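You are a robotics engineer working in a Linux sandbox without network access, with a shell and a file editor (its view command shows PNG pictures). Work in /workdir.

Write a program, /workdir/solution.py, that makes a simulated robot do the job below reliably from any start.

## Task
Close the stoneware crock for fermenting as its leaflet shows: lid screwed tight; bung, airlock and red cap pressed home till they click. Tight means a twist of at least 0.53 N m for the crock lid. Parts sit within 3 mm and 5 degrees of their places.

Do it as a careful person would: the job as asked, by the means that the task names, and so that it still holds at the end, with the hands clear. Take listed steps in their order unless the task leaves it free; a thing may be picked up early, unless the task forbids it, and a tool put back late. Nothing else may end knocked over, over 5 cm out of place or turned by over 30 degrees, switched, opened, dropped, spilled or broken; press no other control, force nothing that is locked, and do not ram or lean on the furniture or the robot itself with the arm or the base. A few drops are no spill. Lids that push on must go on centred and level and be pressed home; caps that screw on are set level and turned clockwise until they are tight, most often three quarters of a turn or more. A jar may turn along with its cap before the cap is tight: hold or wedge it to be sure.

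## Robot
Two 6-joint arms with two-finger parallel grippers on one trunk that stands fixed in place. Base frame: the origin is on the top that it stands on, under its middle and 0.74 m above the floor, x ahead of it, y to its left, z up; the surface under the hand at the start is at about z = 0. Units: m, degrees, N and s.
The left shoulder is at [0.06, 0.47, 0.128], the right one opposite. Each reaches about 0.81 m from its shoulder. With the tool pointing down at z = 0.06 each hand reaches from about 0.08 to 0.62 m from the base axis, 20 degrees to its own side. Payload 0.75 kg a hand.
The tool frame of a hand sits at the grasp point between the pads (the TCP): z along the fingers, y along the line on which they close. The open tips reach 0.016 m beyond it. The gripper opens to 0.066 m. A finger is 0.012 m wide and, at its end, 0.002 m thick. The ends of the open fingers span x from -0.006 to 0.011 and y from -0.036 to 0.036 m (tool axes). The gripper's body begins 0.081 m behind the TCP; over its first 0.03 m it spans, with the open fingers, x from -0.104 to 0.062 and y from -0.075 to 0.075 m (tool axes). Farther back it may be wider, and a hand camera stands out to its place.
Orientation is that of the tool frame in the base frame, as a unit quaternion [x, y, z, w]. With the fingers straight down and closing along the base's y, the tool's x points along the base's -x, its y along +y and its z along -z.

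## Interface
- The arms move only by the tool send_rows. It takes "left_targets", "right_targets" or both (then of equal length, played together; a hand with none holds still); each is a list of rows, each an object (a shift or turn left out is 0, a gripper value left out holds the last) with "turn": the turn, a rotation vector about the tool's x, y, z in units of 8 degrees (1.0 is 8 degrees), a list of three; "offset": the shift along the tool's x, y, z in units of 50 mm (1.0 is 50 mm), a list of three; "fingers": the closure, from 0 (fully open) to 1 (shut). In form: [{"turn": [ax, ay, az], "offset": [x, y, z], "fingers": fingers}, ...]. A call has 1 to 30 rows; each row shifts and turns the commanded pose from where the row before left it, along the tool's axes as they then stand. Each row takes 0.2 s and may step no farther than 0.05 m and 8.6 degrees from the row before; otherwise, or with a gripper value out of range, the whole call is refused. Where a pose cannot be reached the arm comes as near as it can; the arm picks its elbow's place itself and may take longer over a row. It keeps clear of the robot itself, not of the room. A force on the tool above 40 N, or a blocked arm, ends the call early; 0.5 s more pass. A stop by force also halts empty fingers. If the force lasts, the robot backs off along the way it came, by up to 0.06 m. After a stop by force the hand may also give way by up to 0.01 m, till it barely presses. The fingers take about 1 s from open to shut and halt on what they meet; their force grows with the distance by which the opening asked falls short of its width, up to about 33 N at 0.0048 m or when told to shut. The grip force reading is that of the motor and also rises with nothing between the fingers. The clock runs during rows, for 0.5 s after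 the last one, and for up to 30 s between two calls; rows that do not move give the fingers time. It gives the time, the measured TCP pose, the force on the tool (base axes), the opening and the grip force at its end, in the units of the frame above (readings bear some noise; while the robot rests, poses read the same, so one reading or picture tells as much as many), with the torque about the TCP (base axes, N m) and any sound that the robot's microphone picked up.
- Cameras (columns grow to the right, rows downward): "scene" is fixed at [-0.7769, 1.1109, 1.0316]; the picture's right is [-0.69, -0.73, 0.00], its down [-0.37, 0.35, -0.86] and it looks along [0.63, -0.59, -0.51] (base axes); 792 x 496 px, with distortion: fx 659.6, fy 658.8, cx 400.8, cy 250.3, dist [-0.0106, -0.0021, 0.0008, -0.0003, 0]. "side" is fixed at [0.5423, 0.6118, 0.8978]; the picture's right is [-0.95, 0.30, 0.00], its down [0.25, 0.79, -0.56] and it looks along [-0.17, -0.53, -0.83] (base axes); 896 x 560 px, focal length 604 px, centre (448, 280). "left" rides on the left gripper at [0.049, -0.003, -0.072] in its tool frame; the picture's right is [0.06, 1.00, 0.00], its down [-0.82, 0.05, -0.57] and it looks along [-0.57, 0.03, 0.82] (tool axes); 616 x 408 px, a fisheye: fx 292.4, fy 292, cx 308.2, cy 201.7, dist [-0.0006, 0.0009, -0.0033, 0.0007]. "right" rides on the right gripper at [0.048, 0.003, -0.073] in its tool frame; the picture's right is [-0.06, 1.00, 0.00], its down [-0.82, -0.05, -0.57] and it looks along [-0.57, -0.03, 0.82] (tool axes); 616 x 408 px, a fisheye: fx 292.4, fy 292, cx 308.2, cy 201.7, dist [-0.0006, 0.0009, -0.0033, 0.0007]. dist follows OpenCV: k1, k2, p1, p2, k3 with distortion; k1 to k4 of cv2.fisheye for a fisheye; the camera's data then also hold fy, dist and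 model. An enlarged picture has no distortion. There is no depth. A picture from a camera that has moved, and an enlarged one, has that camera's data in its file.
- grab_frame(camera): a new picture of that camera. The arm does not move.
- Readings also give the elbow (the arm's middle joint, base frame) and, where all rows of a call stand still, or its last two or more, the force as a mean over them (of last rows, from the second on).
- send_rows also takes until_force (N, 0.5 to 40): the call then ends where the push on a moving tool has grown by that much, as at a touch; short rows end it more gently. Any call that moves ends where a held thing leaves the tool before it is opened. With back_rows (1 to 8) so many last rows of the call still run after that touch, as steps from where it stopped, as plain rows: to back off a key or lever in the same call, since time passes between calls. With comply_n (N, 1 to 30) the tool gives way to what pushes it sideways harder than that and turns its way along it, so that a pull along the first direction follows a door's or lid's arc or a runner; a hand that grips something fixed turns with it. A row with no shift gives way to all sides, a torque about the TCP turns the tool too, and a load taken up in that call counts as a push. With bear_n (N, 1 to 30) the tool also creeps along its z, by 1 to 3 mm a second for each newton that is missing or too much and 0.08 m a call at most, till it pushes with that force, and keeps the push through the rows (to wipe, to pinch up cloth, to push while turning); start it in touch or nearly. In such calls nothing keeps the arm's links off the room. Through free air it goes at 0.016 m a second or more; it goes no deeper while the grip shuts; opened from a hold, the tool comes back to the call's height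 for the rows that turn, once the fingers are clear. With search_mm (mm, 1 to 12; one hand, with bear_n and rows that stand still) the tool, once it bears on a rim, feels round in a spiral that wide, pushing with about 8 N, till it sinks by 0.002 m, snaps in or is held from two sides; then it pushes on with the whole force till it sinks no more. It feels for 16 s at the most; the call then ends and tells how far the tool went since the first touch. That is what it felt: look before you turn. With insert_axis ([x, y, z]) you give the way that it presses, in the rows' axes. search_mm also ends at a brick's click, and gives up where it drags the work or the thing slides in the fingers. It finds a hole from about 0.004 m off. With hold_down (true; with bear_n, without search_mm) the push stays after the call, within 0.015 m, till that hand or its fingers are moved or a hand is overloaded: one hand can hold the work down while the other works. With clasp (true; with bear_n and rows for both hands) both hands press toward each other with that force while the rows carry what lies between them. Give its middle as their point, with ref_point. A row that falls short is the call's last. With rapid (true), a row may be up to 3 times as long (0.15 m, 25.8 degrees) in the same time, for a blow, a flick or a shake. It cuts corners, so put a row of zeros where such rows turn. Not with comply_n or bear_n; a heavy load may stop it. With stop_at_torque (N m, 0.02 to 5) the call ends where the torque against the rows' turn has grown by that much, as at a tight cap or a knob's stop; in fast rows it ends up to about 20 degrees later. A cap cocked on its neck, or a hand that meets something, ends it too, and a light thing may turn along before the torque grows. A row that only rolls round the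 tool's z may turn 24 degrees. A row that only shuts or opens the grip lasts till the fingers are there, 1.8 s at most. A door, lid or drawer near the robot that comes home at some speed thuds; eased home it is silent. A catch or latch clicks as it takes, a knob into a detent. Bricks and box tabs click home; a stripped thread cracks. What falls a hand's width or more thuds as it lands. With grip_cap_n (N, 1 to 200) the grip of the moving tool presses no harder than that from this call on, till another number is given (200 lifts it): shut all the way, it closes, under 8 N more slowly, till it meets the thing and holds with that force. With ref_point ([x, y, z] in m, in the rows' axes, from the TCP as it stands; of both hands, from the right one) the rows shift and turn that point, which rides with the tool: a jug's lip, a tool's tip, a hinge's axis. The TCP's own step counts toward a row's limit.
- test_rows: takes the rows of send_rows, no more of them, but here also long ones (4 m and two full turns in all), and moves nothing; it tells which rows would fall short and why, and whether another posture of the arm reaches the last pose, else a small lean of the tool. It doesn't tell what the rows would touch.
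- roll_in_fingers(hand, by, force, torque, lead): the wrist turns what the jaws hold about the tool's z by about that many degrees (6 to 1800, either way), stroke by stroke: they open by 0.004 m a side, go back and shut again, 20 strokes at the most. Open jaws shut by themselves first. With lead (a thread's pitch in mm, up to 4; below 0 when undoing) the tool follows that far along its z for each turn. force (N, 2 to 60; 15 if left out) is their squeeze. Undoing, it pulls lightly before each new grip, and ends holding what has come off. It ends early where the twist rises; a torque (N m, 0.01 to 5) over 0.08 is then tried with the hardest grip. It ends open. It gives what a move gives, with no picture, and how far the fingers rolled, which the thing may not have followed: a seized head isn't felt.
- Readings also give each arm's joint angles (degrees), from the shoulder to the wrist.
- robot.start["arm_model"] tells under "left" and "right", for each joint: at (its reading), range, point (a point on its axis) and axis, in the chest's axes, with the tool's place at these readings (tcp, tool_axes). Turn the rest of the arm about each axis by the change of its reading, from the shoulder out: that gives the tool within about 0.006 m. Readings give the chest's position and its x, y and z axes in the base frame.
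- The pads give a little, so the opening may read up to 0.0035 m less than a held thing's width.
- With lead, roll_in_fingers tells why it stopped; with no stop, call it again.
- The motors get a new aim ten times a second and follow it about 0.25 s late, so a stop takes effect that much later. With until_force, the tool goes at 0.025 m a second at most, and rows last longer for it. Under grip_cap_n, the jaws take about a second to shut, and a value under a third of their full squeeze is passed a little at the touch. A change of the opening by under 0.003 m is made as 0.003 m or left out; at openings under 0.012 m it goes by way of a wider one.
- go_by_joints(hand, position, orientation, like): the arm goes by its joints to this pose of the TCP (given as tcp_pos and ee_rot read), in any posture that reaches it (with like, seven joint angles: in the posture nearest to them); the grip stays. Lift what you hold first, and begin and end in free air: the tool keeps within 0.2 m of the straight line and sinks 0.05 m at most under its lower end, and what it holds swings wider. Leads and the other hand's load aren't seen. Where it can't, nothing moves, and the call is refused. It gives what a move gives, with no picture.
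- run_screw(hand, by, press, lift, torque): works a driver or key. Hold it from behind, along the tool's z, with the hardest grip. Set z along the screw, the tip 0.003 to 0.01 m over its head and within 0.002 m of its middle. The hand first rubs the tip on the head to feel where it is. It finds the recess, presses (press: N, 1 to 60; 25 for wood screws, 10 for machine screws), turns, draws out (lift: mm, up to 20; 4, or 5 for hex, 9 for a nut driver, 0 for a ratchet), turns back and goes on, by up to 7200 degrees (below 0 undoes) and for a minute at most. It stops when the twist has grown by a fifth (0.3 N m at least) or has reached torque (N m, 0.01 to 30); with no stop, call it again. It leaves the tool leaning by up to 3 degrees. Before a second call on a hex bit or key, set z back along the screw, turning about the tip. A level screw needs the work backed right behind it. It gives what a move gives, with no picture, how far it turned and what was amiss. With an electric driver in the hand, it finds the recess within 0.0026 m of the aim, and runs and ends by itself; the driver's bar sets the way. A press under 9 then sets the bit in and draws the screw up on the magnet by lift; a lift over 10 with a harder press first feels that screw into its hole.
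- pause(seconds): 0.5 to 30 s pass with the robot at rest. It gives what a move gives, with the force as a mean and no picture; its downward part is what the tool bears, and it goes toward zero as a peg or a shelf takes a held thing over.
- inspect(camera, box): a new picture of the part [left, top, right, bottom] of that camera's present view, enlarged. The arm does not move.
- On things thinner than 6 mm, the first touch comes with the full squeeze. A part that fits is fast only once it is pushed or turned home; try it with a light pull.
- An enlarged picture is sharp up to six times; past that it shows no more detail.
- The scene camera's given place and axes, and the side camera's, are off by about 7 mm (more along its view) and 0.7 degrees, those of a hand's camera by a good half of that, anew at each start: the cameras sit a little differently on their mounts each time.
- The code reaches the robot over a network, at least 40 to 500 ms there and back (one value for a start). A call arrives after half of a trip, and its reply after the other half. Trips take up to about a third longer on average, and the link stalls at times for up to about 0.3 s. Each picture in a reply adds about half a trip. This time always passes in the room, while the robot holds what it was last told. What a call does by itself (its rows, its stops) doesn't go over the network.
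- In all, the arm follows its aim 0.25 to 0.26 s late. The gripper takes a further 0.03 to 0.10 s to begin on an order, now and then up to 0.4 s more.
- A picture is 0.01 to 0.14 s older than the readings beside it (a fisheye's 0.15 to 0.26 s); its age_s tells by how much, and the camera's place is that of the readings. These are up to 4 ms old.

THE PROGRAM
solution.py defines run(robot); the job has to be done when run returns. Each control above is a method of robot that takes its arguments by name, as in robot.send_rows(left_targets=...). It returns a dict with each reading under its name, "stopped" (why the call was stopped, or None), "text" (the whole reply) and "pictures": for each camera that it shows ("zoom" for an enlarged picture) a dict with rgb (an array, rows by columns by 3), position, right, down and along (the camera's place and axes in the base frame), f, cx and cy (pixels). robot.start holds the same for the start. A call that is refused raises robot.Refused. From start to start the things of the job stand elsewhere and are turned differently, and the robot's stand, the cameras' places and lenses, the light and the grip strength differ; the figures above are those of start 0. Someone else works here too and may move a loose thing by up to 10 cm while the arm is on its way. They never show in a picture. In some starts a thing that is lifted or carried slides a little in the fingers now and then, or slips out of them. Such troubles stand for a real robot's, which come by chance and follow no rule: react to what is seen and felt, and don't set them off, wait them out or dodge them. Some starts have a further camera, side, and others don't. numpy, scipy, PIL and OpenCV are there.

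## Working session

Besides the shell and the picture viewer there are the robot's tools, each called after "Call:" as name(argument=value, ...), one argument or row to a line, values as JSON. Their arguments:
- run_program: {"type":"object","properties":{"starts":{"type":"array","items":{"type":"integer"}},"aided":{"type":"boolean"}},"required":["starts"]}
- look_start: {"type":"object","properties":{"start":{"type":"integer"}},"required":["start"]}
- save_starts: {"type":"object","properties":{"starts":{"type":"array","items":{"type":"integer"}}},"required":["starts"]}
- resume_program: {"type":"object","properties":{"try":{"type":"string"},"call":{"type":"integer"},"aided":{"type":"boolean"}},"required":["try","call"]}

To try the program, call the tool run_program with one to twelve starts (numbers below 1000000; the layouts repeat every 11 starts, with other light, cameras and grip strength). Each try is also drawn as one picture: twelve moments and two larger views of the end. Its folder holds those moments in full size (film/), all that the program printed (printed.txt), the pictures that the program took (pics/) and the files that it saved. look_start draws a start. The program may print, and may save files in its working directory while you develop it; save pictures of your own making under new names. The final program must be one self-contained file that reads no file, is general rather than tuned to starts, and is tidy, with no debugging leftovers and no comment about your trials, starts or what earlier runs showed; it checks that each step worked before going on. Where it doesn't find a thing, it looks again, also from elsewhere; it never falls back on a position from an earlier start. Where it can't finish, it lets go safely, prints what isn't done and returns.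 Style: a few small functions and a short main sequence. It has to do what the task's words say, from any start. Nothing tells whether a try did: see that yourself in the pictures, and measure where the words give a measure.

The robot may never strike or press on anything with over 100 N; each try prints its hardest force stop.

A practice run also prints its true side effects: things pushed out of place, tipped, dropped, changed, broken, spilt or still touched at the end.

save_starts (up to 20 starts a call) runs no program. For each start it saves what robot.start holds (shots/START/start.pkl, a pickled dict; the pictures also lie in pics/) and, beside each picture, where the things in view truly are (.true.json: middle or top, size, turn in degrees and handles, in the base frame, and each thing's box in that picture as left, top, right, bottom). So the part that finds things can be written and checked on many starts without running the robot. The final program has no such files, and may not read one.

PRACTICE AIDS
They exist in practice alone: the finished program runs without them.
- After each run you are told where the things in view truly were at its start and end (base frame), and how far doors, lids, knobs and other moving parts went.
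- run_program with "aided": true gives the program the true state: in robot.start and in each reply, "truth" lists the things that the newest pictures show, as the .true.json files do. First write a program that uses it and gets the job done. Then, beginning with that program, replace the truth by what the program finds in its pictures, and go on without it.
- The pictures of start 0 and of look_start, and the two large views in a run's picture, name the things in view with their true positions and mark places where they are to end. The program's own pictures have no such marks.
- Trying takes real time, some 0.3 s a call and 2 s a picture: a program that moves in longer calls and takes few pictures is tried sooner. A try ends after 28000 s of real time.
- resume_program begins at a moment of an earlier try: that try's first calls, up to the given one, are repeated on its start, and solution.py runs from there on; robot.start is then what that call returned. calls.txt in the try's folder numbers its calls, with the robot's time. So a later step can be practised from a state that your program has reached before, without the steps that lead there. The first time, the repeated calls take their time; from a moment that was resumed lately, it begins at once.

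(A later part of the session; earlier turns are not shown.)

```bash
cd /workdir; ls; wc -l src/*; cat src/a_head.py; grep -n "JOBS" -A14 src/*.py | head -80
```

```text
dev
pics
runs
shots
solution.py
src
src_v1
src_v2
start0
  143 src/a_head.py
   88 src/b_belief.py
  284 src/c_vision.py
   81 src/d_plan.py
  184 src/e_move.py
   82 src/f_find.py
  354 src/g_steps.py
   60 src/h_main.py
 1276 total
"""Closes a fermenting crock: weight, seal, lid, bung, airlock, float and cap, in the leaflet's order.

Every part is a solid of revolution. Its outline is fitted in the hand cameras' pictures, and one
Kalman filter learns from these fits where the parts are and how far the arms are off their readings.
"""
from collections import namedtuple
from contextlib import suppress
from functools import partial
from itertools import product

import cv2
import numpy as np
from numpy.linalg import inv, norm, solve
from scipy.spatial.transform import Rotation

MM, DEG = 1e-3, np.pi / 180
RANDOM = np.random.default_rng(0)
OTHER = {'left': 'right', 'right': 'left'}
SIDE = {'left': 1, 'right': -1}
YAWS = np.arange(0, 360, 10) * DEG

# Profile: (radius, height) in mm, anticlockwise. Edges: the corners of it that show as circles.
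# Colour: log red/green, log green and log blue/green against the table's, each with its leeway.
Shape = namedtuple('Shape', 'profile edges colour leeway')
SHAPES = {
    'crock': Shape([(0, 0), (56.4, 0), (66, 15), (73, 30), (77, 45), (79.2, 60), (80, 75), (79.2, 92), (77.5, 103),
                    (73.2, 115), (67.5, 125), (59.6, 135), (54, 141), (54, 157), (42.5, 157), (42.5, 161.5),
                    (41, 161.5), (41, 100), (0, 100)], [7, 13, 16], (.42, -.9, -.45), (.25, .6, .5)),
    'weight': Shape([(0, 0), (37, 0), (37, 11), (35.3, 14), (10.9, 14), (10.9, 33), (0, 33)],
                    [1, 2], (-.17, -.1, -.06), (.06, .4, .06)),
    'seal': Shape([(44, 0), (53, 0), (53, 5.5), (44, 5.5), (44, 0)], [0, 1, 2, 3], (.86, -.8, -.36), (.25, .45, .2)),
    'lid': Shape([(0, 0), (59.8, 0), (59.8, 16), (58.3, 20), (19.8, 20), (19.8, 44), (11.7, 44), (10.5, 42.5),
                  (10.5, 20), (0, 20)], [1, 3, 5, 7], (.06, 0, .02), (.04, .4, .06)),
    'bung': Shape([(0, 0), (8.5, 0), (10, 4.9), (10, 13.6), (14.55, 13.6), (14.55, 25.3), (6.2, 25.3), (4.6, 23.3),
                   (4.6, 1), (0, 1)], [1, 4, 5], (.06, -1.3, .03), (.15, .55, .15)),
    'airlock': Shape([(0, 0), (3.1, 0), (4.3, 2.9), (4.3, 19.1), (17.3, 19.1), (17.3, 43), (17.3, 43.9), (17.3, 74),
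                      (14.9, 74), (14.9, 22), (0, 22)], [1, 4, 5, 6, 7, 8], (-.02, 0, .055), (.05, .3, .035)),
    'float': Shape([(0, 28), (8.3, 28), (8.3, 0), (11.35, 0), (11.35, 30), (0, 30)],
                   [2, 3, 4], (-.3, -.4, .44), (.3, .6, .22)),
    'cap': Shape([(0, 9), (17.8, 9), (17.8, 1.2), (19, 0), (20.8, 0), (20.8, 12), (0, 12)],
                 [2, 3, 4, 5], (1.05, -1, -.05), (.4, .6, .2)),
}
PROFILE = {name: np.array(shape.profile) * MM for name, shape in SHAPES.items()}
SEE_THROUGH = 'airlock'
CUPS = ('float', 'cap')     # lying on their side, they show their open end only to a look along them
# How far a part's axis leans (degrees) as it is laid out, and in the other ways that it may come to rest.
LEANS = {**dict.fromkeys(SHAPES, (0,)), **dict.fromkeys(CUPS, (0, 90, 180)), 'bung': (0, 67, 90, 180), 'airlock': (90,)}

# A finger in the tool frame, in mm, with y counted from its pad: cross-sections (z, x0, x1, y0, y1)
# that hold it, and the straight edges that a hand's own camera sees against the table.
FINGER = np.array([(15.3, -1.4, 8.3, 0, 1.6), (-14, -11.8, 14.2, 2.8, 14.4), (-45, -23, 28, 6, 32),
                   (-62, -28, 28, 8, 34)]) * MM
FINGER_EDGES = np.array([((8.3, 0, 15.25), (-1.4, -.1, 14.9)), ((-1.4, -.1, 14.9), (-11.8, 2.8, -14)),
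                         ((8.3, 1.6, 15.25), (14.2, 14.4, -14))]) * MM


# ---------------------------------------------------------------- frames and arm kinematics

def pose(R=np.eye(3), p=(0, 0, 0)):
    R, p = np.asarray(R), np.asarray(p)
    T = np.zeros(np.broadcast_shapes(R.shape[:-2], p.shape[:-1]) + (4, 4))
    T[..., :3, :3], T[..., :3, 3], T[..., 3, 3] = R, p, 1
    return T


def shift(x=0., y=0., z=0.):
    return pose(p=np.stack(np.broadcast_arrays(x, y, z), -1))


def spin(axis, angle):
    T, i, j = shift(0. * np.asarray(angle)), (axis + 1) % 3, (axis + 2) % 3
    T[..., i, i] = T[..., j, j] = np.cos(angle)
    T[..., j, i], T[..., i, j] = np.sin(angle), -np.sin(angle)
    return T


def up(height, T):
    return shift(z=height) @ T


def step(v):
    """The transform for a shift and a rotation vector."""
    return pose(Rotation.from_rotvec(v[..., 3:]).as_matrix(), v[..., :3])


def between(A, B):
    """The step that leads from A to B, in A's axes."""
    D = inv(A) @ B
    return np.concatenate([D[..., :3, 3], Rotation.from_matrix(D[..., :3, :3]).as_rotvec()], -1)


def carry(T, X):
    return X @ np.swapaxes(T[..., :3, :3], -1, -2) + T[..., None, :3, 3]


def lean_of(T):
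    return np.arccos(np.clip(T[2, 2], -1, 1))


def best(options, least=-np.inf):
    """The option of most worth, or None if none is worth more than the least."""
    return max((option for option in options if option.worth > least), key=lambda option: option.worth, default=None)


def unit(v):
    return v / (norm(v, axis=-1, keepdims=True) + 1e-12)


UPPER_ARM, FOREARM, WRIST, ELBOW_SET = .3059, .3, .1997, 11.3 * DEG
JOINT_RANGE = np.array([(-150, -60, 33, -168, 17, -168), (150, 66, 165, 168, 120, 168)]) * DEG


def shoulder(hand):
    return shift(.06, .47 * SIDE[hand], .128)


def links(hand, q):
    """The frames of elbow and tool for joint angles q (swing, lean, bend, roll, pitch, twist)."""
    q = np.moveaxis(q, -1, 0)
    upper = shoulder(hand) @ spin(2, q[0]) @ spin(1, q[1] + ELBOW_SET)
    elbow = upper @ shift(z=UPPER_ARM) @ spin(1, q[2] - ELBOW_SET)
    return elbow, elbow @ shift(z=FOREARM) @ spin(2, q[3]) @ spin(1, q[4]) @ spin(2, q[5]) @ shift(z=WRIST)


def joints(hand, T):
    """The joint angles for tool pose T; out of reach the elbow comes out straight."""
    w = (T @ shift(z=-WRIST) - shoulder(hand))[..., :3, 3]
    far = norm(w, axis=-1)
    bend = np.arccos(np.clip((far ** 2 - UPPER_ARM ** 2 - FOREARM ** 2) / (2 * UPPER_ARM * FOREARM), -1, 1))
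    lean = np.arccos(w[..., 2] / far) - np.arctan2(FOREARM * np.sin(bend), UPPER_ARM + FOREARM * np.cos(bend))
    swing = np.arctan2(w[..., 1], w[..., 0])
    W = spin(1, -lean - bend) @ spin(2, -swing) @ T
    return np.stack([swing, lean - ELBOW_SET, bend + ELBOW_SET, np.arctan2(W[..., 1, 2], W[..., 0, 2]),
                     np.arccos(np.clip(W[..., 2, 2], -1, 1)), np.arctan2(W[..., 2, 1], -W[..., 2, 0])], -1)


def joint_room(q):
    return np.minimum(q - JOINT_RANGE[0], JOINT_RANGE[1] - q).min(-1)


def pointing(yaw, tilt):
    """The tool pointing down, its camera on the side opposite to yaw, then tilted towards yaw."""
    return spin(2, yaw) @ spin(1, np.pi - tilt)
src/g_steps.py:8:JOBS = {name: Job(*np.array(job) * MM) for name, job in {
src/g_steps.py-9-    'weight': (19, 0, 21.8, 122, 40, 2.5),
src/g_steps.py-10-    'seal': (2.5, 48.5, 9, 158, 4, 2.5),
src/g_steps.py-11-    'lid': (27, 0, 39.6, 153, 9, 3),
src/g_steps.py-12-    'bung': (19, 0, 29.1, 178.4, 14, 9),
src/g_steps.py-13-    'airlock': (42, 0, 34.6, 185, 19, 14),
src/g_steps.py-14-    'float': (24.5, 0, 22.7, 213.5, 46, 28),
src/g_steps.py-15-    'cap': (4.5, 0, 41.6, 250, 10, 6),
src/g_steps.py-16-}.items()}
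src/g_steps.py-17-# How far a part may be seen off its seat: sideways and in height (mm), and in lean (degrees).
src/g_steps.py-18-ASKEW = {'weight': (2.7, 5, 4), 'seal': (2.5, 1.7, 2), 'lid': (2.7, 2, 2.5), 'float': (6, 6, 8)}
src/g_steps.py-19-CLICKING = ('bung', 'airlock', 'cap')
src/g_steps.py-20-ROOM = 20 * MM      # how much wider than a part the fingers open
src/g_steps.py-21-ASTRAY = 50         # mm: how far off a thing may be that is not seen in its place
src/g_steps.py-22-Grip = namedtuple('Grip', 'worth hand take give origin stop')
--
src/g_steps.py:26:    return cell.frame('crock') @ shift(z=JOBS[name].seat)
src/g_steps.py-27-
src/g_steps.py-28-
src/g_steps.py-29-def holds(height, offset, tilt):
src/g_steps.py-30-    """The tool in a part's frame, for each way round its axis. Tilted fingers take less deep a hold."""
src/g_steps.py-31-    height += 5 * MM * abs(np.sin(tilt)) * (1 if abs(tilt) < 120 * DEG else -1)
src/g_steps.py-32-    return spin(2, YAWS) @ shift(0, offset, height) @ pointing(0, tilt) @ inv(TIP)
src/g_steps.py-33-
src/g_steps.py-34-
src/g_steps.py-35-def comfort(cell, hand, name, T, touching):
src/g_steps.py-36-    """How well the hand can come down to each of the poses T, with a straight wrist and level fingers preferred."""
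src/g_steps.py:37:    worth = np.min([ease(cell.belief, hand, up(z, T), JOBS[name].width + ROOM, touching) for z in (0, .05)], 0)
src/g_steps.py-38-    roll = abs(T[:, 2, 1])
src/g_steps.py-39-    return np.where((worth > 0) & (roll < .4), worth - .15 * norm(joints(hand, T)[:, [3, 5]], axis=1) - roll, -np.inf)
src/g_steps.py-40-
src/g_steps.py-41-
src/g_steps.py-42-def plan_grip(cell, name, origin, goal, whim=0.):
src/g_steps.py-43-    """The hand, and its poses on the part at both ends, that make moving it easiest; whim varies that."""
src/g_steps.py:44:    job, grips, liking = JOBS[name], [], whim * RANDOM.random(len(YAWS))
src/g_steps.py-45-    tilts = [tilt for tilt in np.arange(-135, 136, 5) * DEG
src/g_steps.py-46-             if abs(abs(tilt) - lean_of(origin)) < 49 * DEG and abs(tilt) < lean_of(goal) + 96 * DEG]
src/g_steps.py-47-    for hand, tilt, offset in product(SIDE, tilts, {job.offset, -job.offset}):
src/g_steps.py-48-        H = holds(job.height, offset, tilt)
src/g_steps.py-49-        take = comfort(cell, hand, name, origin @ H, tuple(SHAPES) if cell.belief.parent[name] else (name,)) - liking
src/g_steps.py-50-        give = comfort(cell, hand, name, goal @ H, tuple(SHAPES))
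src/g_steps.py-51-        worth = min(take.max(), give.max()) + .1 * (take.max() + give.max()) - .5 * abs(tilt)
src/g_steps.py-52-        grips.append(Grip(worth, hand, H[take.argmax()], H[give.argmax()], origin, None))
src/g_steps.py-53-    return best(grips)
src/g_steps.py-54-
src/g_steps.py-55-
src/g_steps.py-56-def plan_stopover(cell, name):
src/g_steps.py-57-    """For a part that lies awkwardly: a grip to lay it on a free place, from where it can be taken to its seat."""
src/g_steps.py-58-    free = [other for other in ('weight', 'lid') if cell.belief.parent.get(other) == 'crock'] + [name]
--
src/g_steps.py:72:    width = JOBS[name].width
src/g_steps.py-73-    return .5 * width < cell.belief.opening[hand] < width + 4 * MM and cell.felt[hand + '_grasp_force'] > 8
src/g_steps.py-74-
src/g_steps.py-75-
src/g_steps.py-76-def grasp(cell, hand, name, hold):
src/g_steps.py-77-    """Comes down on a part, watching it on the way, and closes the fingers with the tool at hold in its frame."""
src/g_steps.py-78-    loose = cell.belief.parent[name] or name
src/g_steps.py-79-    cell.handled.add(name)
src/g_steps.py:80:    cell.fingers(hand, JOBS[name].width + ROOM)
src/g_steps.py-81-    cell.travel(hand, up(.055, cell.frame(name) @ hold))
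src/g_steps.py-82-    for height, closely in ((.025, False), (.008, True)):
src/g_steps.py-83-        cell.belief.doubt(loose, sliding(cell.frame(loose), 2, 2))
src/g_steps.py-84-        seen = cell.look(hand, cell.skin(name) if closely else None)
src/g_steps.py-85-        if seen[name] is False and not any(seen[other] for other in seen if cell.belief.parent[other] == loose):
src/g_steps.py-86-            cell.belief.doubt(loose, sliding(cell.frame(loose), ASTRAY, 0))
src/g_steps.py-87-            raise Trouble(f'the {name} is not where it was')
src/g_steps.py-88-        cell.settle(hand, up(height, cell.frame(name) @ hold), ROUGH, 2)
src/g_steps.py-89-    goal = cell.frame(name) @ hold
src/g_steps.py-90-    cell.settle(hand, goal, spread(1.2, (1, 1, 3)))
src/g_steps.py-91-    if not cell.near(hand, goal, spread((4, 4, 4.5), 5)):
src/g_steps.py-92-        raise Trouble(f'the fingers did not get down to the {name}')
src/g_steps.py-93-    cell.fingers(hand, 0)
src/g_steps.py-94-    if not gripping(cell, hand, name):
--
src/g_steps.py:124:    hand, entry = grip.hand, JOBS[name].entry
src/g_steps.py-125-    cell.travel(hand, aim(cell, name, grip, entry + .025))
src/g_steps.py-126-    watch(cell, OTHER[hand], up(entry, seat(cell, name))[:3, 3], .25, (55, 65, 75), cell.frame(hand)[:3, 1])
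src/g_steps.py-127-    cell.belief.doubt('crock', sliding(cell.frame('crock'), 3, 0))
src/g_steps.py-128-    cell.belief.doubt(name, spread(2, (4, 4, 0)))
src/g_steps.py-129-    if not measure(cell, name)[1]:
```

```bash
cd /workdir; cat src/g_steps.py src/h_main.py
```

```text
# ---------------------------------------------------------------- taking and placing

# Where the fingertips take a part (height on it, offset from its axis) and how wide it is there. Its seat above
# the crock's foot, how high over the seat it begins to go in, and how far down it is led. All in mm.
Job = namedtuple('Job', 'height offset width seat entry led')
JOBS = {name: Job(*np.array(job) * MM) for name, job in {
    'weight': (19, 0, 21.8, 122, 40, 2.5),
    'seal': (2.5, 48.5, 9, 158, 4, 2.5),
    'lid': (27, 0, 39.6, 153, 9, 3),
    'bung': (19, 0, 29.1, 178.4, 14, 9),
    'airlock': (42, 0, 34.6, 185, 19, 14),
    'float': (24.5, 0, 22.7, 213.5, 46, 28),
    'cap': (4.5, 0, 41.6, 250, 10, 6),
}.items()}
# How far a part may be seen off its seat: sideways and in height (mm), and in lean (degrees).
ASKEW = {'weight': (2.7, 5, 4), 'seal': (2.5, 1.7, 2), 'lid': (2.7, 2, 2.5), 'float': (6, 6, 8)}
CLICKING = ('bung', 'airlock', 'cap')
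ROOM = 20 * MM      # how much wider than a part the fingers open
ASTRAY = 50         # mm: how far off a thing may be that is not seen in its place
Grip = namedtuple('Grip', 'worth hand take give origin stop')


def seat(cell, name):
    return cell.frame('crock') @ shift(z=JOBS[name].seat)


def holds(height, offset, tilt):
    """The tool in a part's frame, for each way round its axis. Tilted fingers take less deep a hold."""
    height += 5 * MM * abs(np.sin(tilt)) * (1 if abs(tilt) < 120 * DEG else -1)
    return spin(2, YAWS) @ shift(0, offset, height) @ pointing(0, tilt) @ inv(TIP)


def comfort(cell, hand, name, T, touching):
    """How well the hand can come down to each of the poses T, with a straight wrist and level fingers preferred."""
    worth = np.min([ease(cell.belief, hand, up(z, T), JOBS[name].width + ROOM, touching) for z in (0, .05)], 0)
    roll = abs(T[:, 2, 1])
    return np.where((worth > 0) & (roll < .4), worth - .15 * norm(joints(hand, T)[:, [3, 5]], axis=1) - roll, -np.inf)


def plan_grip(cell, name, origin, goal, whim=0.):
    """The hand, and its poses on the part at both ends, that make moving it easiest; whim varies that."""
    job, grips, liking = JOBS[name], [], whim * RANDOM.random(len(YAWS))
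    tilts = [tilt for tilt in np.arange(-135, 136, 5) * DEG
             if abs(abs(tilt) - lean_of(origin)) < 49 * DEG and abs(tilt) < lean_of(goal) + 96 * DEG]
    for hand, tilt, offset in product(SIDE, tilts, {job.offset, -job.offset}):
        H = holds(job.height, offset, tilt)
        take = comfort(cell, hand, name, origin @ H, tuple(SHAPES) if cell.belief.parent[name] else (name,)) - liking
        give = comfort(cell, hand, name, goal @ H, tuple(SHAPES))
        worth = min(take.max(), give.max()) + .1 * (take.max() + give.max()) - .5 * abs(tilt)
        grips.append(Grip(worth, hand, H[take.argmax()], H[give.argmax()], origin, None))
    return best(grips)


def plan_stopover(cell, name):
    """For a part that lies awkwardly: a grip to lay it on a free place, from where it can be taken to its seat."""
    free = [other for other in ('weight', 'lid') if cell.belief.parent.get(other) == 'crock'] + [name]
    stops = np.concatenate([cell.homes[other] @ resting_poses(name, lean) for other in free for lean in LEANS[name]])
    grips = []
    for stop in RANDOM.permutation(stops)[:60]:
        first = plan_grip(cell, name, cell.frame(name), stop)
        second = first and plan_grip(cell, name, stop, seat(cell, name))
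        if second:
            grips.append(first._replace(worth=min(first.worth, second.worth), stop=stop))
    if not grips:
        raise Trouble(f'no hand can take the {name}')
    return best(grips)


def gripping(cell, hand, name):
    width = JOBS[name].width
    return .5 * width < cell.belief.opening[hand] < width + 4 * MM and cell.felt[hand + '_grasp_force'] > 8


def grasp(cell, hand, name, hold):
    """Comes down on a part, watching it on the way, and closes the fingers with the tool at hold in its frame."""
    loose = cell.belief.parent[name] or name
    cell.handled.add(name)
    cell.fingers(hand, JOBS[name].width + ROOM)
    cell.travel(hand, up(.055, cell.frame(name) @ hold))
    for height, closely in ((.025, False), (.008, True)):
        cell.belief.doubt(loose, sliding(cell.frame(loose), 2, 2))
        seen = cell.look(hand, cell.skin(name) if closely else None)
        if seen[name] is False and not any(seen[other] for other in seen if cell.belief.parent[other] == loose):
            cell.belief.doubt(loose, sliding(cell.frame(loose), ASTRAY, 0))
            raise Trouble(f'the {name} is not where it was')
        cell.settle(hand, up(height, cell.frame(name) @ hold), ROUGH, 2)
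    goal = cell.frame(name) @ hold
    cell.settle(hand, goal, spread(1.2, (1, 1, 3)))
    if not cell.near(hand, goal, spread((4, 4, 4.5), 5)):
        raise Trouble(f'the fingers did not get down to the {name}')
    cell.fingers(hand, 0)
    if not gripping(cell, hand, name):
        raise Trouble(f'the fingers missed the {name}')


def take(cell, name, grip):
    grasp(cell, grip.hand, name, grip.take)
    cell.belief.put(name, cell.frame(name), grip.hand, spread(1.5, (3, 3, 0)))
    cell.grip = grip
    cell.lift(grip.hand, .05)
    cell.look(grip.hand)


def aim(cell, name, grip, height):
    """The tool pose that has the held part upright at that height over its seat, however it lies in the fingers."""
    in_hand, wanted = inv(cell.frame(grip.hand)) @ cell.frame(name), up(height, seat(cell, name))
    planned = wanted @ grip.give @ in_hand
    lean = np.cross(planned[:3, 2], wanted[:3, 2])
    upright = step(np.r_[0, 0, 0, unit(lean) * np.arccos(min(1, planned[:3, 2] @ wanted[:3, 2]))]) @ planned
    return pose(upright[:3, :3], wanted[:3, 3]) @ inv(in_hand)


def measure(cell, name, around=None):
    """Looks with both hands at a part and at what it goes on. Tells whether each of them was seen."""
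    looks = [cell.look(hand, around) for hand in SIDE]
    base = [other for other, parent in cell.belief.parent.items() if parent == 'crock' and other != name] + ['crock']
    return any(look[name] for look in looks), any(look[other] for look in looks for other in base)


def align(cell, name, grip):
    """Carries the part over its seat and lines it up there, with the other hand's camera looking from the side."""
    hand, entry = grip.hand, JOBS[name].entry
    cell.travel(hand, aim(cell, name, grip, entry + .025))
    watch(cell, OTHER[hand], up(entry, seat(cell, name))[:3, 3], .25, (55, 65, 75), cell.frame(hand)[:3, 1])
    cell.belief.doubt('crock', sliding(cell.frame('crock'), 3, 0))
    cell.belief.doubt(name, spread(2, (4, 4, 0)))
    if not measure(cell, name)[1]:
        cell.belief.doubt('crock', sliding(cell.frame('crock'), ASTRAY, 0))
        measure(cell, name)
        cell.travel(hand, aim(cell, name, grip, entry + .025))
    for _ in range(4):
        cell.settle(hand, aim(cell, name, grip, entry + 7 * MM))
        cell.belief.doubt(name, spread(1, (2, 2, 0)))
        seen = measure(cell, name, np.r_[cell.skin(name), cell.skin(name) - [0, 0, .02]])
        if not gripping(cell, hand, name) or not all(seen):
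            raise Trouble(f'the {name} was not seen over the crock')
        if cell.near(hand, aim(cell, name, grip, entry + 7 * MM), spread((2, 2, 5), (2, 2, 10))):
            return
    raise Trouble(f'the {name} does not come into line')


def lower(cell, name, grip):
    """Leads the part down by short steps. One that its seat does not guide ends up centred with care."""
    job = JOBS[name]
    for height in np.linspace(job.entry + 3 * MM, job.led, 2 + int((job.entry - job.led) / (6 * MM))):
        guided = height < job.entry and name in ('lid', *CLICKING)
        tries = 2 if guided else 9 if height == job.led else 4
        cell.settle(grip.hand, aim(cell, name, grip, height), spread((.7, .7, 2), (.7, .7, 6)), tries)
    if not cell.near(grip.hand, aim(cell, name, grip, job.led), spread((5, 5, 8), 10)):
        raise Trouble(f'the {name} does not go in')


def clicked(cell, name):
    """Whether the part and all under it were heard to click home, and none to pop out again."""
    return name in CLICKING[:max(cell.snaps - cell.pops, 0)]


def bear_down(cell, hand, goal, most, enough):
    """Presses harder and harder, up to that force or until it is enough, keeping the tool straight over the goal."""
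    for _ in range(16):
        force = cell.felt[hand + '_wrist_force']
        if enough() or force[2] > most or norm(force) > 36:
            break
        cell.push(hand, [up(-cell.miss(hand, cell.frame(hand), goal)[2], goal)], 4 if norm(force) < 24 else 2)


def let_go(cell, hand, name):
    cell.relax(hand)
    cell.fingers(hand, JOBS[name].width + ROOM)
    cell.lift(hand, .055)


def seated(cell, name, height):
    off = between(cell.frame('crock') @ shift(z=height), cell.frame(name))
    allowed = np.array(ASKEW.get(name, (3, 3, 4))) * [MM, MM, DEG]
    return (np.array([norm(off[:2]), abs(off[2]), lean_of(cell.frame(name))]) < allowed).all()


def set_down(cell, name, tool):
    """Lays the held part on the table with the tool at that pose."""
    hand = cell.grip.hand
    cell.travel(hand, up(.05, tool))
    cell.settle(hand, up(8 * MM, tool), ROUGH, 2)
    cell.settle(hand, tool, ROUGH, 3)
    cell.belief.put(name, cell.frame(name), None, spread(3, 3))
    let_go(cell, hand, name)


def place(cell, name, grip):
    """Sets the held part on its seat and lets go. Bung and airlock are pressed in first."""
    hand = grip.hand
    align(cell, name, grip)
    lower(cell, name, grip)
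    if name in ('lid', 'bung', 'airlock'):
        cell.glide(hand, aim(cell, name, grip, 0))
        bear_down(cell, hand, aim(cell, name, grip, 0), 35, lambda: name == 'lid' or clicked(cell, name))
        if not cell.near(hand, aim(cell, name, grip, 0), spread((5, 5, 6), 8)):
            raise Trouble(f'the {name} does not go down')
    leeway = spread(.3, (.3, .3, 0)) if clicked(cell, name) else spread(2.5, (3, 3, 0))
    cell.belief.put(name, seat(cell, name), 'crock', leeway)
    cell.belief.doubt('crock', sliding(cell.frame('crock'), 2, 0))
    let_go(cell, hand, name)


def check_seat(cell, name):
    """Looks at a part on the crock, if need be from other sides too, and tells whether it sits right."""
    for attempt in range(3):
        if attempt:
            hand = list(SIDE)[attempt % 2]
            rest(cell, OTHER[hand])
            watch(cell, hand, cell.skin(name).mean(0), .2, (25, 35, 45))
            cell.belief.doubt(name, spread(2, (3, 3, 0)))
        seen = measure(cell, name, cell.skin(name))[0]
        if clicked(cell, name) or seen and seated(cell, name, JOBS[name].seat):
            return True
    if not seen:
        cell.belief.parent.pop(name)
    return False


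def put_on(cell, name, attempt):
    """Gets a part to its seat from wherever it is: on the table, in a hand or askew on the crock."""
    if cell.belief.parent.get(name) not in SIDE:
        if cell.belief.parent.get(name) == 'crock' and check_seat(cell, name):
            return
        if cell.belief.parent.get(name) != 'crock':
            find(cell, name)
        grip = plan_grip(cell, name, cell.frame(name), seat(cell, name), whim=.2 * attempt)
        take(cell, name, grip or plan_stopover(cell, name))
    if cell.grip.stop is not None:
        set_down(cell, name, cell.grip.stop @ cell.grip.give)
        raise Trouble(f'the {name} lay awkwardly and has to be taken anew')
    place(cell, name, cell.grip)
    if not check_seat(cell, name):
        raise Trouble(f'the {name} does not sit right')


# ---------------------------------------------------------------- pressing home

Hold = namedtuple('Hold', 'worth hand tool stroke')


def best_hold(cell, name, options):
    """The hand and the pose on a part of the crock that is easiest to take, of options (poses, drawback)."""
    choices = []
    for hand, (H, drawback) in product(SIDE, options):
        worth = comfort(cell, hand, name, cell.frame(name) @ H, tuple(SHAPES)) - drawback + .1 * RANDOM.random(len(H))
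        choices.append(Hold(worth.max(), hand, H[worth.argmax()], 0))
    if not best(choices):
        raise Trouble(f'no hand can get at the {name}')
    return best(choices)[1:3]


def press_cap(cell):
    """Presses on the cap's middle with the shut fingertips. Held flat, they do not jerk sideways as it snaps."""
    options = []
    for tilt in np.array([-60, -50, -40, 40, 50, 60]) * DEG:
        corner = shift(*FINGER_EDGES[0, int(tilt < 0)] * [1, 0, 1])
        H = spin(2, YAWS) @ shift(z=PROFILE['cap'][:, 1].max()) @ pointing(0, tilt) @ inv(corner)
        options.append((H, -2 * abs(tilt)))
    hand, hold = best_hold(cell, 'cap', options)
    cell.fingers(hand, 0)
    cell.travel(hand, up(.03, cell.frame('cap') @ hold))
    for height in (12 * MM, 6 * MM):
        cell.look(hand, cell.skin('cap'))
        cell.settle(hand, up(height, cell.frame('cap') @ hold), ROUGH, 3)
    cell.glide(hand, up(cell.miss(hand, cell.frame(hand), cell.frame('cap') @ hold)[2] - MM, cell.frame(hand)))
    snaps = cell.snaps
    bear_down(cell, hand, cell.frame(hand), 25, lambda: cell.snaps > snaps)
    cell.relax(hand)
    cell.lift(hand, .04)
    rest(cell, hand)


def press_by(cell, part, name):
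    """Takes hold of the bung or the airlock where it sits, and presses until all up to the named part has clicked."""
    tilts = np.array(range(0, 31, 5) if part == 'bung' else range(60, 96, 5)) * DEG
    hand, hold = best_hold(cell, part, [(holds(JOBS[part].height, 0, tilt), .5 * abs(tilt))
                                        for tilt in {*tilts, *-tilts}])
    grasp(cell, hand, part, hold)
    bear_down(cell, hand, cell.frame(hand), 35, partial(clicked, cell, name))
    let_go(cell, hand, part)


def press_home(cell, name, attempt):
    """Sees to it that the part, and all under it, has clicked."""
    if name == 'cap' and not clicked(cell, name):
        press_cap(cell)
    if not clicked(cell, name):
        press_by(cell, 'bung' if name == 'bung' else 'airlock', name)
    if not clicked(cell, name):
        raise Trouble(f'the {name} has not clicked')


# ---------------------------------------------------------------- screwing the lid

LID_TIGHT_AT, THREAD_PITCH = 148 * MM, 5 * MM
FIRM, TIGHT = .85, .74     # N m as read, with the joints' friction in it: the twist aimed at, and the least that does


def plan_stroke(cell):
    """The hand, its pose on the lid's knob and the angle for a long and easy clockwise stroke."""
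    lid, strokes = cell.frame('lid'), []
    for hand, tilt in product(SIDE, np.arange(-25, 26, 5) * DEG):
        H = holds(21.5 * MM, 0, tilt) @ shift(1.5 * MM)
        worth = np.min([ease(cell.belief, hand, up(z, lid @ H), .06, tuple(SHAPES)) for z in (0, .05)], 0)
        for count in (6, 9, 13):
            least = np.min([np.roll(worth, k) for k in range(count + 1)], 0)
            if least.max() > 0:
                strokes.append(Hold(least.max() + .04 * count - abs(tilt), hand, H[least.argmax()], count * YAWS[1]))
    if not strokes:
        raise Trouble('no hand can turn the lid')
    return best(strokes)[1:]


def turn_lid(cell, hand, angle, **options):
    """Turns the gripped lid clockwise. Gives the angle reached and whether the torque ended the turn."""
    axis, tool = shift(*cell.frame('lid')[:3, 3]), cell.frame(hand)
    path = axis @ spin(2, -np.linspace(0, angle, 2 + int(angle / (5 * DEG)))[1:]) @ inv(axis) @ tool
    stopped = cell.push(hand, path, 0, 8 * DEG, **options)
    return between(cell.frame(hand) @ inv(tool), np.eye(4))[5], stopped


def tighten(cell, hand):
    """Bears down, so that the crock stands fast, and turns on by small steps until the twist is there."""
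    cell.push(hand, [cell.frame(hand)], 18)
    twists = []
    while len(twists) < 3 or max(twists) < FIRM and len(twists) < 10:
        turn_lid(cell, hand, 2 * DEG)
        twists.append(cell.felt[hand + '_torque'][2])
    return max(twists)


def screw_lid(cell, attempt):
    hand, hold, stroke = plan_stroke(cell)
    for _ in range(int(600 * DEG / stroke)):
        grasp(cell, hand, 'lid', hold)
        cell.push(hand, [cell.frame(hand)], 16)
        angle, stopped = turn_lid(cell, hand, stroke, stop_at_torque=.4)
        twist = tighten(cell, hand) if stopped else 0
        lower_by = shift(z=-THREAD_PITCH * angle / (2 * np.pi))
        cell.belief.put('lid', cell.frame('lid') @ lower_by, 'crock', spread(.5, (.5, .5, 0)))
        let_go(cell, hand, 'lid')
        if stopped:
            break
    watch(cell, OTHER[hand], cell.frame('lid')[:3, 3], .25, (55, 65, 75))
    cell.belief.doubt('crock', sliding(cell.frame('crock'), 4, 0))
    cell.belief.doubt('lid', spread((0, 0, 1.5), (1, 1, 0)))
    measure(cell, 'lid')
    if twist < TIGHT - .02 * attempt or not seated(cell, 'lid', LID_TIGHT_AT):
        raise Trouble('the lid is not tight')
    cell.belief.put('lid', cell.frame('crock') @ shift(z=LID_TIGHT_AT), 'crock', spread(.3, (.2, .2, 0)))


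# ---------------------------------------------------------------- the job

def back_off(cell):
    """Gets both hands out of whatever they are in. What is still in the fingers stays there."""
    for hand in SIDE:
        cell.relax(hand)
        name = cell.held(hand)
        if name and not gripping(cell, hand, name):
            if norm((cell.frame(name) - seat(cell, name))[:2, 3]) < .03:
                cell.belief.put(name, seat(cell, name), 'crock', spread(4, (5, 5, 0)))
            else:
                cell.belief.put(name, cell.frame(name), None, spread(ASTRAY, 0))
        if not cell.held(hand):
            cell.fingers(hand, cell.belief.opening[hand] + 12 * MM)
        if cell.frame(hand)[2, 3] < .28:
            cell.lift(hand, .05)
    rest(cell, *[hand for hand in SIDE if not cell.held(hand)])


def persist(cell, task, *arguments, tries=6):
    """Does a step, and after trouble backs off and does it again. The hands end at rest."""
    for attempt in range(tries):
        try:
            if attempt:
                back_off(cell)
            task(cell, *arguments, attempt)
            return rest(cell, *SIDE)
        except Trouble as trouble:
            print(f'Trouble: {trouble}.')
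    raise Trouble('it failed again and again')


def put_back(cell, attempt):
    """Sets down what a hand still holds, where it was taken."""
    back_off(cell)
    for name in filter(None, map(cell.held, SIDE)):
        set_down(cell, name, cell.grip.origin @ cell.grip.take)


def run(robot):
    cell = Cell(robot)
    steps = [('finding the parts', get_bearings),
             ('weight in', put_on, 'weight'),
             ('seal on', put_on, 'seal'),
             ('lid on', put_on, 'lid'), ('lid tight', screw_lid),
             ('bung in', put_on, 'bung'), ('bung home', press_home, 'bung'),
             ('airlock in', put_on, 'airlock'), ('airlock home', press_home, 'airlock'),
             ('float in', put_on, 'float'),
             ('cap on', put_on, 'cap'), ('cap home', press_home, 'cap')]
    try:
        while steps:
            persist(cell, *steps[0][1:])
            steps.pop(0)
        print('The crock is closed.')
    except Trouble:
        print('Not done:', ', '.join(step[0] for step in steps))
        with suppress(Trouble):
            persist(cell, put_back, tries=2)
```

```bash
cd /workdir; cat src/d_plan.py src/e_move.py src/f_find.py
```

```text
# ---------------------------------------------------------------- keeping clear

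# Balls (x, y, z, radius in mm) that hold the hand's body, its camera and the wrist, in the tool frame.
BODY = np.array([(0, 48, -98, 28), (0, -48, -98, 28), (0, 0, -120, 40), (-45, 0, -115, 25), (-85, 0, -112, 34),
                 (46, 0, -86, 20), (0, 0, -165, 38), (0, 0, -200, 42)]) * MM
FINGER_BALLS = np.array([(3, 1, 11, 4), (2, 4, 0, 8), (1, 8, -14, 13), (2, 18, -45, 24)]) * MM


def arm_balls(hand, q, opening):
    """Centres and radii of balls round the fingers, the hand and the forearm."""
    elbow, tool = links(hand, q)
    finger = FINGER_BALLS + [0, opening / 2, 0, 0]
    balls = np.r_[finger, finger * [1, -1, 1, 1], BODY]
    forearm = np.linspace((0, 0, 0), (0, 0, .24), 5)
    return np.concatenate([carry(tool, balls[:, :3]), carry(elbow, forearm)], -2), np.r_[balls[:, 3], [.04] * 5]


def distance_to(name, T, X):
    """How far the points X are from the surface of a part at T."""
    X, corner, run = carry(inv(T), X), PROFILE[name][:-1], np.diff(PROFILE[name], axis=0)
    off = np.stack([np.hypot(X[..., 0], X[..., 1]), X[..., 2]], -1)[..., None, :] - corner
    along = ((off * run).sum(-1) / (run * run).sum(-1)).clip(0, 1)
    return norm(off - along[..., None] * run, axis=-1).min(-1)


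def clearance(belief, hand, q, opening, touching=()):
    """The least distance of the arm, and of what it carries, from everything else, for each posture q."""
    X, r = arm_balls(hand, q, opening)
    tips = 2 * len(FINGER_BALLS)
    gaps = [norm(X[:, :tips + len(BODY)] - shoulder(hand)[:3, 3], axis=-1) - r[:tips + len(BODY)] - .07]
    for name, parent in belief.parent.items():
        if parent == hand and name not in touching:
            held = carry(inv(belief.frame(hand)) @ belief.frame(name), skin_points(name))
            X, r = np.concatenate([X, carry(links(hand, q)[1], held)], -2), np.r_[r, np.zeros(len(held))]
    other, other_r = arm_balls(OTHER[hand], joints(OTHER[hand], belief.frame(OTHER[hand])), .066)
    solid = slice(tips if touching else 0, None)
    x, y, z = np.moveaxis(X, -1, 0)
    leaflet = np.maximum(.51 * z - .86 * (x - .48), .02 - y)
    gaps += [(np.minimum(z, leaflet) - r)[:, solid], np.hypot(x, y) - r - .045, .66 - x - r,
             (norm(X[..., None, :] - other, axis=-1) - other_r).min(-1) - r - .01]
    for name, parent in belief.parent.items():
        if parent != hand:
            gaps.append((distance_to(name, belief.frame(name), X) - r)[:, solid if name in touching else slice(None)])
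    return np.concatenate(gaps, -1).min(-1)


def ease(belief, hand, T, opening, touching=()):
    """How comfortable each of the tool poses T is: 1 at best, below 0 where it can't be taken."""
    q = joints(hand, T.reshape(-1, 4, 4))
    worth = np.minimum(joint_room(q) / (20 * DEG), 1)
    can = worth > 0
    if can.any():
        worth[can] = np.minimum(worth[can], clearance(belief, hand, q[can], opening, touching) / .025)
    return worth.reshape(T.shape[:-2])


def joint_path(stops):
    """Postures through the stops, near enough to each other to be rows."""
    legs = [np.linspace(a, b, 2 + int(norm((b - a) * [1.4, 1.4, 1.2, .8, .9, .8]) / (5 * DEG)))[1:]
            for a, b in zip(stops, stops[1:])]
    return np.concatenate([stops[:1], *legs])


def route(belief, hand, goal):
    """A clear way to the goal in joint angles, straight or through one or two stops; None if there is none."""
    start, end = joints(hand, belief.frame(hand)), joints(hand, goal)
    gap = lambda q: clearance(belief, hand, q, belief.opening[hand])
    ends, ways = gap(np.array([start, end])), []
    for attempt in range(300 if ends[1] > -.01 else 0):
        share = np.sort(RANDOM.random((min(attempt, 1 + attempt % 2), 1)), 0)
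        lift = RANDOM.normal([0, -10, 0, 0, 0, 0], [12, 12, 15, 8, 15, 8], (len(share), 6)) * DEG * (1 + attempt / 100)
        q = joint_path(np.array([start, *(start + share * (end - start) + lift).clip(*JOINT_RANGE), end]))
        run = np.r_[0, np.cumsum(norm(np.diff(q, axis=0), axis=1))]
        wanted = np.minimum(.035, np.minimum(ends[0] + .02 * run, ends[1] + .02 * (run[-1] - run)) - .004)
        if (gap(q) > wanted).all():
            ways.append(q)
            if attempt == 0 or len(ways) == 4:
                break
    return min(ways, key=len) if ways else None


# ---------------------------------------------------------------- moving and looking

class Trouble(Exception):
    """A step that went wrong and may be tried again."""


OPEN = .066
PLAY = np.array([.1, .75, .28, .1, .18, .15]) * DEG     # how far a joint's aim leads before it follows
STIFFNESS = np.array([100, 160, 300, 70, 70, 15])       # N m per radian that it leads beyond that
TIP = shift(3 * MM, 0, 13 * MM)
FINE, ROUGH = spread((.7, .7, 2), (.7, .7, 3)), spread((2, 2, 3), (1.5, 1.5, 3))


class Cell:
    """The robot together with what is known about it and its work."""

    def __init__(self, robot):
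        self.robot, self.belief, self.felt = robot, Belief(robot.start), robot.start
        self.frame, self.moved, self.grip, self.snaps, self.pops = self.belief.frame, False, None, 0, 0
        self.homes, self.handled = {}, set()
        self.slack, self.strain = ({hand: np.zeros(6) for hand in SIDE} for _ in range(2))

    def call(self, control, **arguments):
        try:
            reply = getattr(self.robot, control)(**arguments)
        except self.robot.Refused as refusal:
            raise Trouble(f'{control} was refused: {refusal}')
        self.belief.read(reply)
        self.felt, self.moved = {**self.felt, **reply}, control == 'send_rows'
        heard = str(reply.get('heard'))
        self.snaps, self.pops = self.snaps + heard.count('snap'), self.pops + heard.count('pop')
        return reply

    def send(self, hand, rows, **options):
        """Plays the rows. True if they ended at the torque asked for; any other stop is trouble."""
        for first in range(0, len(rows), 30):
            stopped = self.call('send_rows', **{hand + '_targets': rows[first:first + 30]}, **options)['stopped']
            if stopped:
                self.strain[hand] = np.zeros(6)
                if 'torque grew' in stopped:
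                    return True
                raise Trouble(stopped)
        return False

    def follow(self, hand, moves, pace, **options):
        """Moves the joints' aims by one move after the other, and by at most pace in a row."""
        aims = [joints(hand, self.belief.reading[hand]) + self.slack[hand] + self.strain[hand]]
        for move in moves:
            v = between(*links(hand, np.array([aims[-1], aims[-1] + move]))[1])
            count = 1 + int(max(abs(move).max() / pace, norm(v[:3]) / .046, norm(v[3:]) / (8 * DEG)))
            aims += list(np.linspace(aims[-1], aims[-1] + move, count + 1)[1:])
        path = links(hand, np.array(aims))[1]
        rows = [{'offset': list(v[:3] / .05), 'turn': list(v[3:] / (8 * DEG))} for v in between(path[:-1], path[1:])]
        return self.send(hand, rows + [{}], **options)

    def play(self, hand, postures, pace):
        """Goes through the postures, from the present one on, taking up each joint's slack where it turns back."""
        moves, slack = np.diff(postures, axis=0), self.slack[hand]
        for move in moves:
            slack, before = np.where(abs(move) > 1e-6, np.sign(move) * PLAY, slack), slack
            move += slack - before
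        self.follow(hand, moves, pace)
        self.slack[hand] = slack

    def push(self, hand, path, force, pace=.6 * DEG, **options):
        """Follows the tool poses in touch with the work, and bears down harder by force without tilting the tool."""
        q = joints(hand, np.array([self.frame(hand), *path]))
        moves = np.diff(q, axis=0) - force * self.levers(hand, q[-1])[:, 2] / STIFFNESS / len(path)
        stopped = self.follow(hand, moves, pace, **options)
        if not stopped:
            self.strain[hand] += q[0] + moves.sum(0) - joints(hand, self.frame(hand))
        return stopped

    def relax(self, hand):
        """Takes most of the load off the work. What is left keeps it down and keeps it from being turned back."""
        if self.strain[hand].any():
            self.follow(hand, [-self.strain[hand] * [.85, .85, .85, .85, .85, 0]], .6 * DEG)
            self.strain[hand] = np.zeros(6)

    def held(self, hand):
        return next((name for name, parent in self.belief.parent.items() if parent == hand), None)

    def miss(self, hand, T, goal):
        """The shift and turn in base axes from tool pose T to the goal, at the held part or else at the fingertips."""
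        point = inv(self.frame(hand)) @ self.frame(self.held(hand)) if self.held(hand) else TIP
        v, R = between(T @ point, goal @ point), (T @ point)[:3, :3]
        return np.concatenate([v[..., :3] @ R.T, v[..., 3:] @ R.T], -1)

    def levers(self, hand, q):
        """That shift and turn for a radian of each joint."""
        return self.miss(hand, links(hand, q)[1], links(hand, q + 1e-6 * np.eye(6))[1]) / 1e-6

    def near(self, hand, goal, allowed):
        return abs(self.miss(hand, self.frame(hand), goal) / allowed).max() < 1

    def glide(self, hand, goal, allowed=FINE):
        """One short move towards the goal. Joints whose sticking would do more harm than good stay as they are."""
        q = joints(hand, self.frame(hand))
        wanted, J, choices = joints(hand, goal) - q, (self.levers(hand, q) / allowed).T, []
        for used in np.array(list(np.ndindex((2,) * 6)))[1:]:
            move = np.linalg.lstsq(J * used, J @ wanted, rcond=1e-9)[0] * used
            unsure = used * (.06 * DEG + .03 * abs(move) + .1 * abs(np.sign(move) * PLAY - self.slack[hand]))
            choices.append((np.hypot(norm(J @ (move - wanted)), norm(J * unsure)), move))
        move = min(choices, key=lambda choice: choice[0])[1]
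        self.play(hand, [q, q + move], 2 * DEG)

    def touches(self, hand):
        """Whether the hand bears on something with more than its joints' friction can feign."""
        feigned = abs(inv(self.levers(hand, joints(hand, self.frame(hand))))[2]) @ (PLAY * STIFFNESS)
        return self.felt[hand + '_wrist_force'][2] > np.clip(feigned, 9, 14)

    def settle(self, hand, goal, allowed=FINE, tries=6):
        """Repeats short moves until the soft arm really rests at the goal, but not against something in the way."""
        strain = np.zeros(3)
        for _ in range(tries):
            if self.near(hand, goal, allowed) or self.touches(hand) or norm(strain) > 14 * MM:
                break
            self.glide(hand, goal, allowed)
            strain += self.miss(hand, self.frame(hand), goal)[:3]

    def lift(self, hand, height):
        goal = up(height, self.frame(hand))
        self.glide(hand, goal)
        if not self.near(hand, goal, spread(12, 10)):
            self.glide(hand, goal)

    def travel(self, hand, goal):
        if not self.near(hand, goal, spread(10, 4)):
            postures = route(self.belief, hand, goal)
            if postures is None:
                raise Trouble(f'no clear way for the {hand} hand')
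            self.play(hand, postures, 8 * DEG)
            self.settle(hand, goal, spread(10, 4), 2)

    def fingers(self, hand, opening):
        if abs(self.belief.opening[hand] - min(opening, OPEN)) > 2 * MM:
            self.send(hand, [{'fingers': float(np.clip(1 - opening / OPEN, 0, 1))}, {}])

    def view(self, hand, around=None):
        """A new picture of the hand's camera, enlarged round the given points if there are any."""
        if self.moved:
            self.call('pause', seconds=.5)
        if around is None:
            picture = self.call('grab_frame', camera=hand)['pictures'][hand]
        else:
            wide = self.robot.start['pictures'][hand]
            uv = View(hand, wide).project(carry(inv(self.belief.camera(hand)), around))
            half = np.clip(.6 * np.ptp(uv, axis=0).max() + 8, 52, 180)
            middle = ((uv.min(0) + uv.max(0)) / 2).clip(half, np.array(wide['rgb'].shape[1::-1]) - half)
            box = [int(v) for v in np.r_[middle - half, middle + half]]
            picture = self.call('inspect', camera=hand, box=box)['pictures']['zoom']
        self.belief.age(hand), self.belief.age(OTHER[hand])
        view = View(hand, picture)
        cover_fingers(self.belief, view)
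        return view

    def look(self, hand, around=None):
        """Fits every known part in a new picture. Tells for each whether it was there, as fit_part does."""
        view = self.view(hand, around)
        return {name: fit_part(self.belief, view, name) for name in self.belief.parent}

    def skin(self, name, share=1.):
        return carry(self.frame(name), skin_points(name, share))


def rest(cell, *hands):
    for hand in hands:
        cell.travel(hand, shift(.2, .36 * SIDE[hand], .3) @ pointing(-40 * DEG * SIDE[hand], 0))


def watch(cell, hand, target, distance, tilts, along=None):
    """Brings the hand's camera to that distance from a point, if possible looking along the given direction."""
    yaw, tilt = (a.ravel() for a in np.meshgrid(YAWS, np.array(tilts) * DEG))
    T = shift(*target) @ pointing(yaw, tilt) @ shift(z=-distance) @ spin(1, 14 * DEG) @ shift(-.049, 0, .072)
    worth = ease(cell.belief, hand, T, OPEN)
    if worth.max() < .2:
        raise Trouble(f'the {hand} camera finds no place to look from')
    worth += -.15 * norm(joints(hand, T)[:, [3, 5]], axis=1) - 9 * (worth < .2) + .1 * RANDOM.random(len(T))
    if along is not None:
        worth -= .4 * abs(T[:, :3, 1] @ along)
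    cell.fingers(hand, OPEN)
    cell.travel(hand, T[worth.argmax()])


# ---------------------------------------------------------------- finding the parts

LOOKOUTS = [(.3, .03), (.15, .12), (.46, .16), (.3, .32), (.48, .36), (.14, .3), (.5, 0)]


def sliding(T, mm, degrees):
    """The spread of a part at T that may have slid and turned on what it rests on."""
    upward = abs(T[2, :3])
    return spread(mm * np.sqrt(1.001 - upward ** 2), degrees * upward * [1, 1, 0])


def pick_out(cell, view, name, least):
    """The likeliest find. A part that a hand has been at may have fallen: it lies as explains most edges."""
    leans = LEANS[name] if name in cell.handled else LEANS[name][:1]
    finds = [find for lean in leans for find in search(cell.belief, view, name, lean) if find.worth > least]
    if len(leans) > 1:
        finds = [find._replace(worth=find.worth * find.fit.count * (find.fit.share - .5)) for find in finds]
    return best(finds)


def spot(cell, view, name):
    """Searches a picture for a part, and takes the place for true if an enlarged picture bears it out."""
    found = pick_out(cell, view, name, .28)
    if found:
        view = cell.view(view.hand, carry(found.pose, skin_points(name, 1.5)))
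        found = pick_out(cell, view, name, .4)
    if found:
        level = spread(8 if name == 'seal' else .5, np.array([1, 1, 0]) * (3 if name in cell.handled else .3))
        cell.belief.put(name, found.pose, None, sliding(found.pose, 40, 15) + level)
        learn_fit(cell.belief, view, name, found.fit)
        cell.homes.setdefault(name, shift(*cell.skin(name).mean(0)[:2]))
    return bool(found)


def scan(cell, hand, target, distance, tilts, wanted, along=None):
    """Looks at a place on the table for the wanted parts. Gives those that are still missing."""
    try:
        watch(cell, hand, (*target, 0), distance, tilts, along)
    except Trouble:
        return wanted
    view = cell.view(hand)
    for name in cell.belief.parent:
        fit_part(cell.belief, view, name)
    return [name for name in wanted if not spot(cell, view, name)]


def survey(cell, wanted, at_least=0):
    """Looks over the table from above, then from aslant, until the wanted parts are found."""
    for tilts in ((10, 20, 30), (35, 45)):
        for first, last in ((0, 4), (4, None)):
            for hand in SIDE:
                for count, (x, y) in enumerate(LOOKOUTS[first:last]):
                    if wanted or count < at_least:
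                        wanted = scan(cell, hand, (x, y * SIDE[hand]), .37, tilts, wanted)
                rest(cell, hand)
            if not wanted:
                return
    raise Trouble('not found: ' + ', '.join(wanted))


def find(cell, name, tilts=(10, 20, 30), along=None):
    """Looks closely for a part where it was last, and if it has gone, everywhere else on the table."""
    missing = [name]
    if name in cell.belief.parent:
        place = cell.skin(name).mean(0)[:2]
        hand = 'left' if place[1] > 0 else 'right'
        del cell.belief.parent[name]
        missing = scan(cell, hand, place, .25, tilts, missing, along)
        rest(cell, hand)
    survey(cell, missing)
    if name in CUPS and along is None and abs(cell.frame(name)[2, 2]) < .5:
        find(cell, name, (35, 45, 55), 2 * cell.frame(name)[:3, 2])


def get_bearings(cell, attempt):
    for hand in SIDE:
        if not attempt:
            fit_mount(cell.belief, View(hand, cell.robot.start['pictures'][hand]))
    rest(cell, *SIDE)
    survey(cell, [name for name in SHAPES if name not in cell.belief.parent], at_least=3)
```

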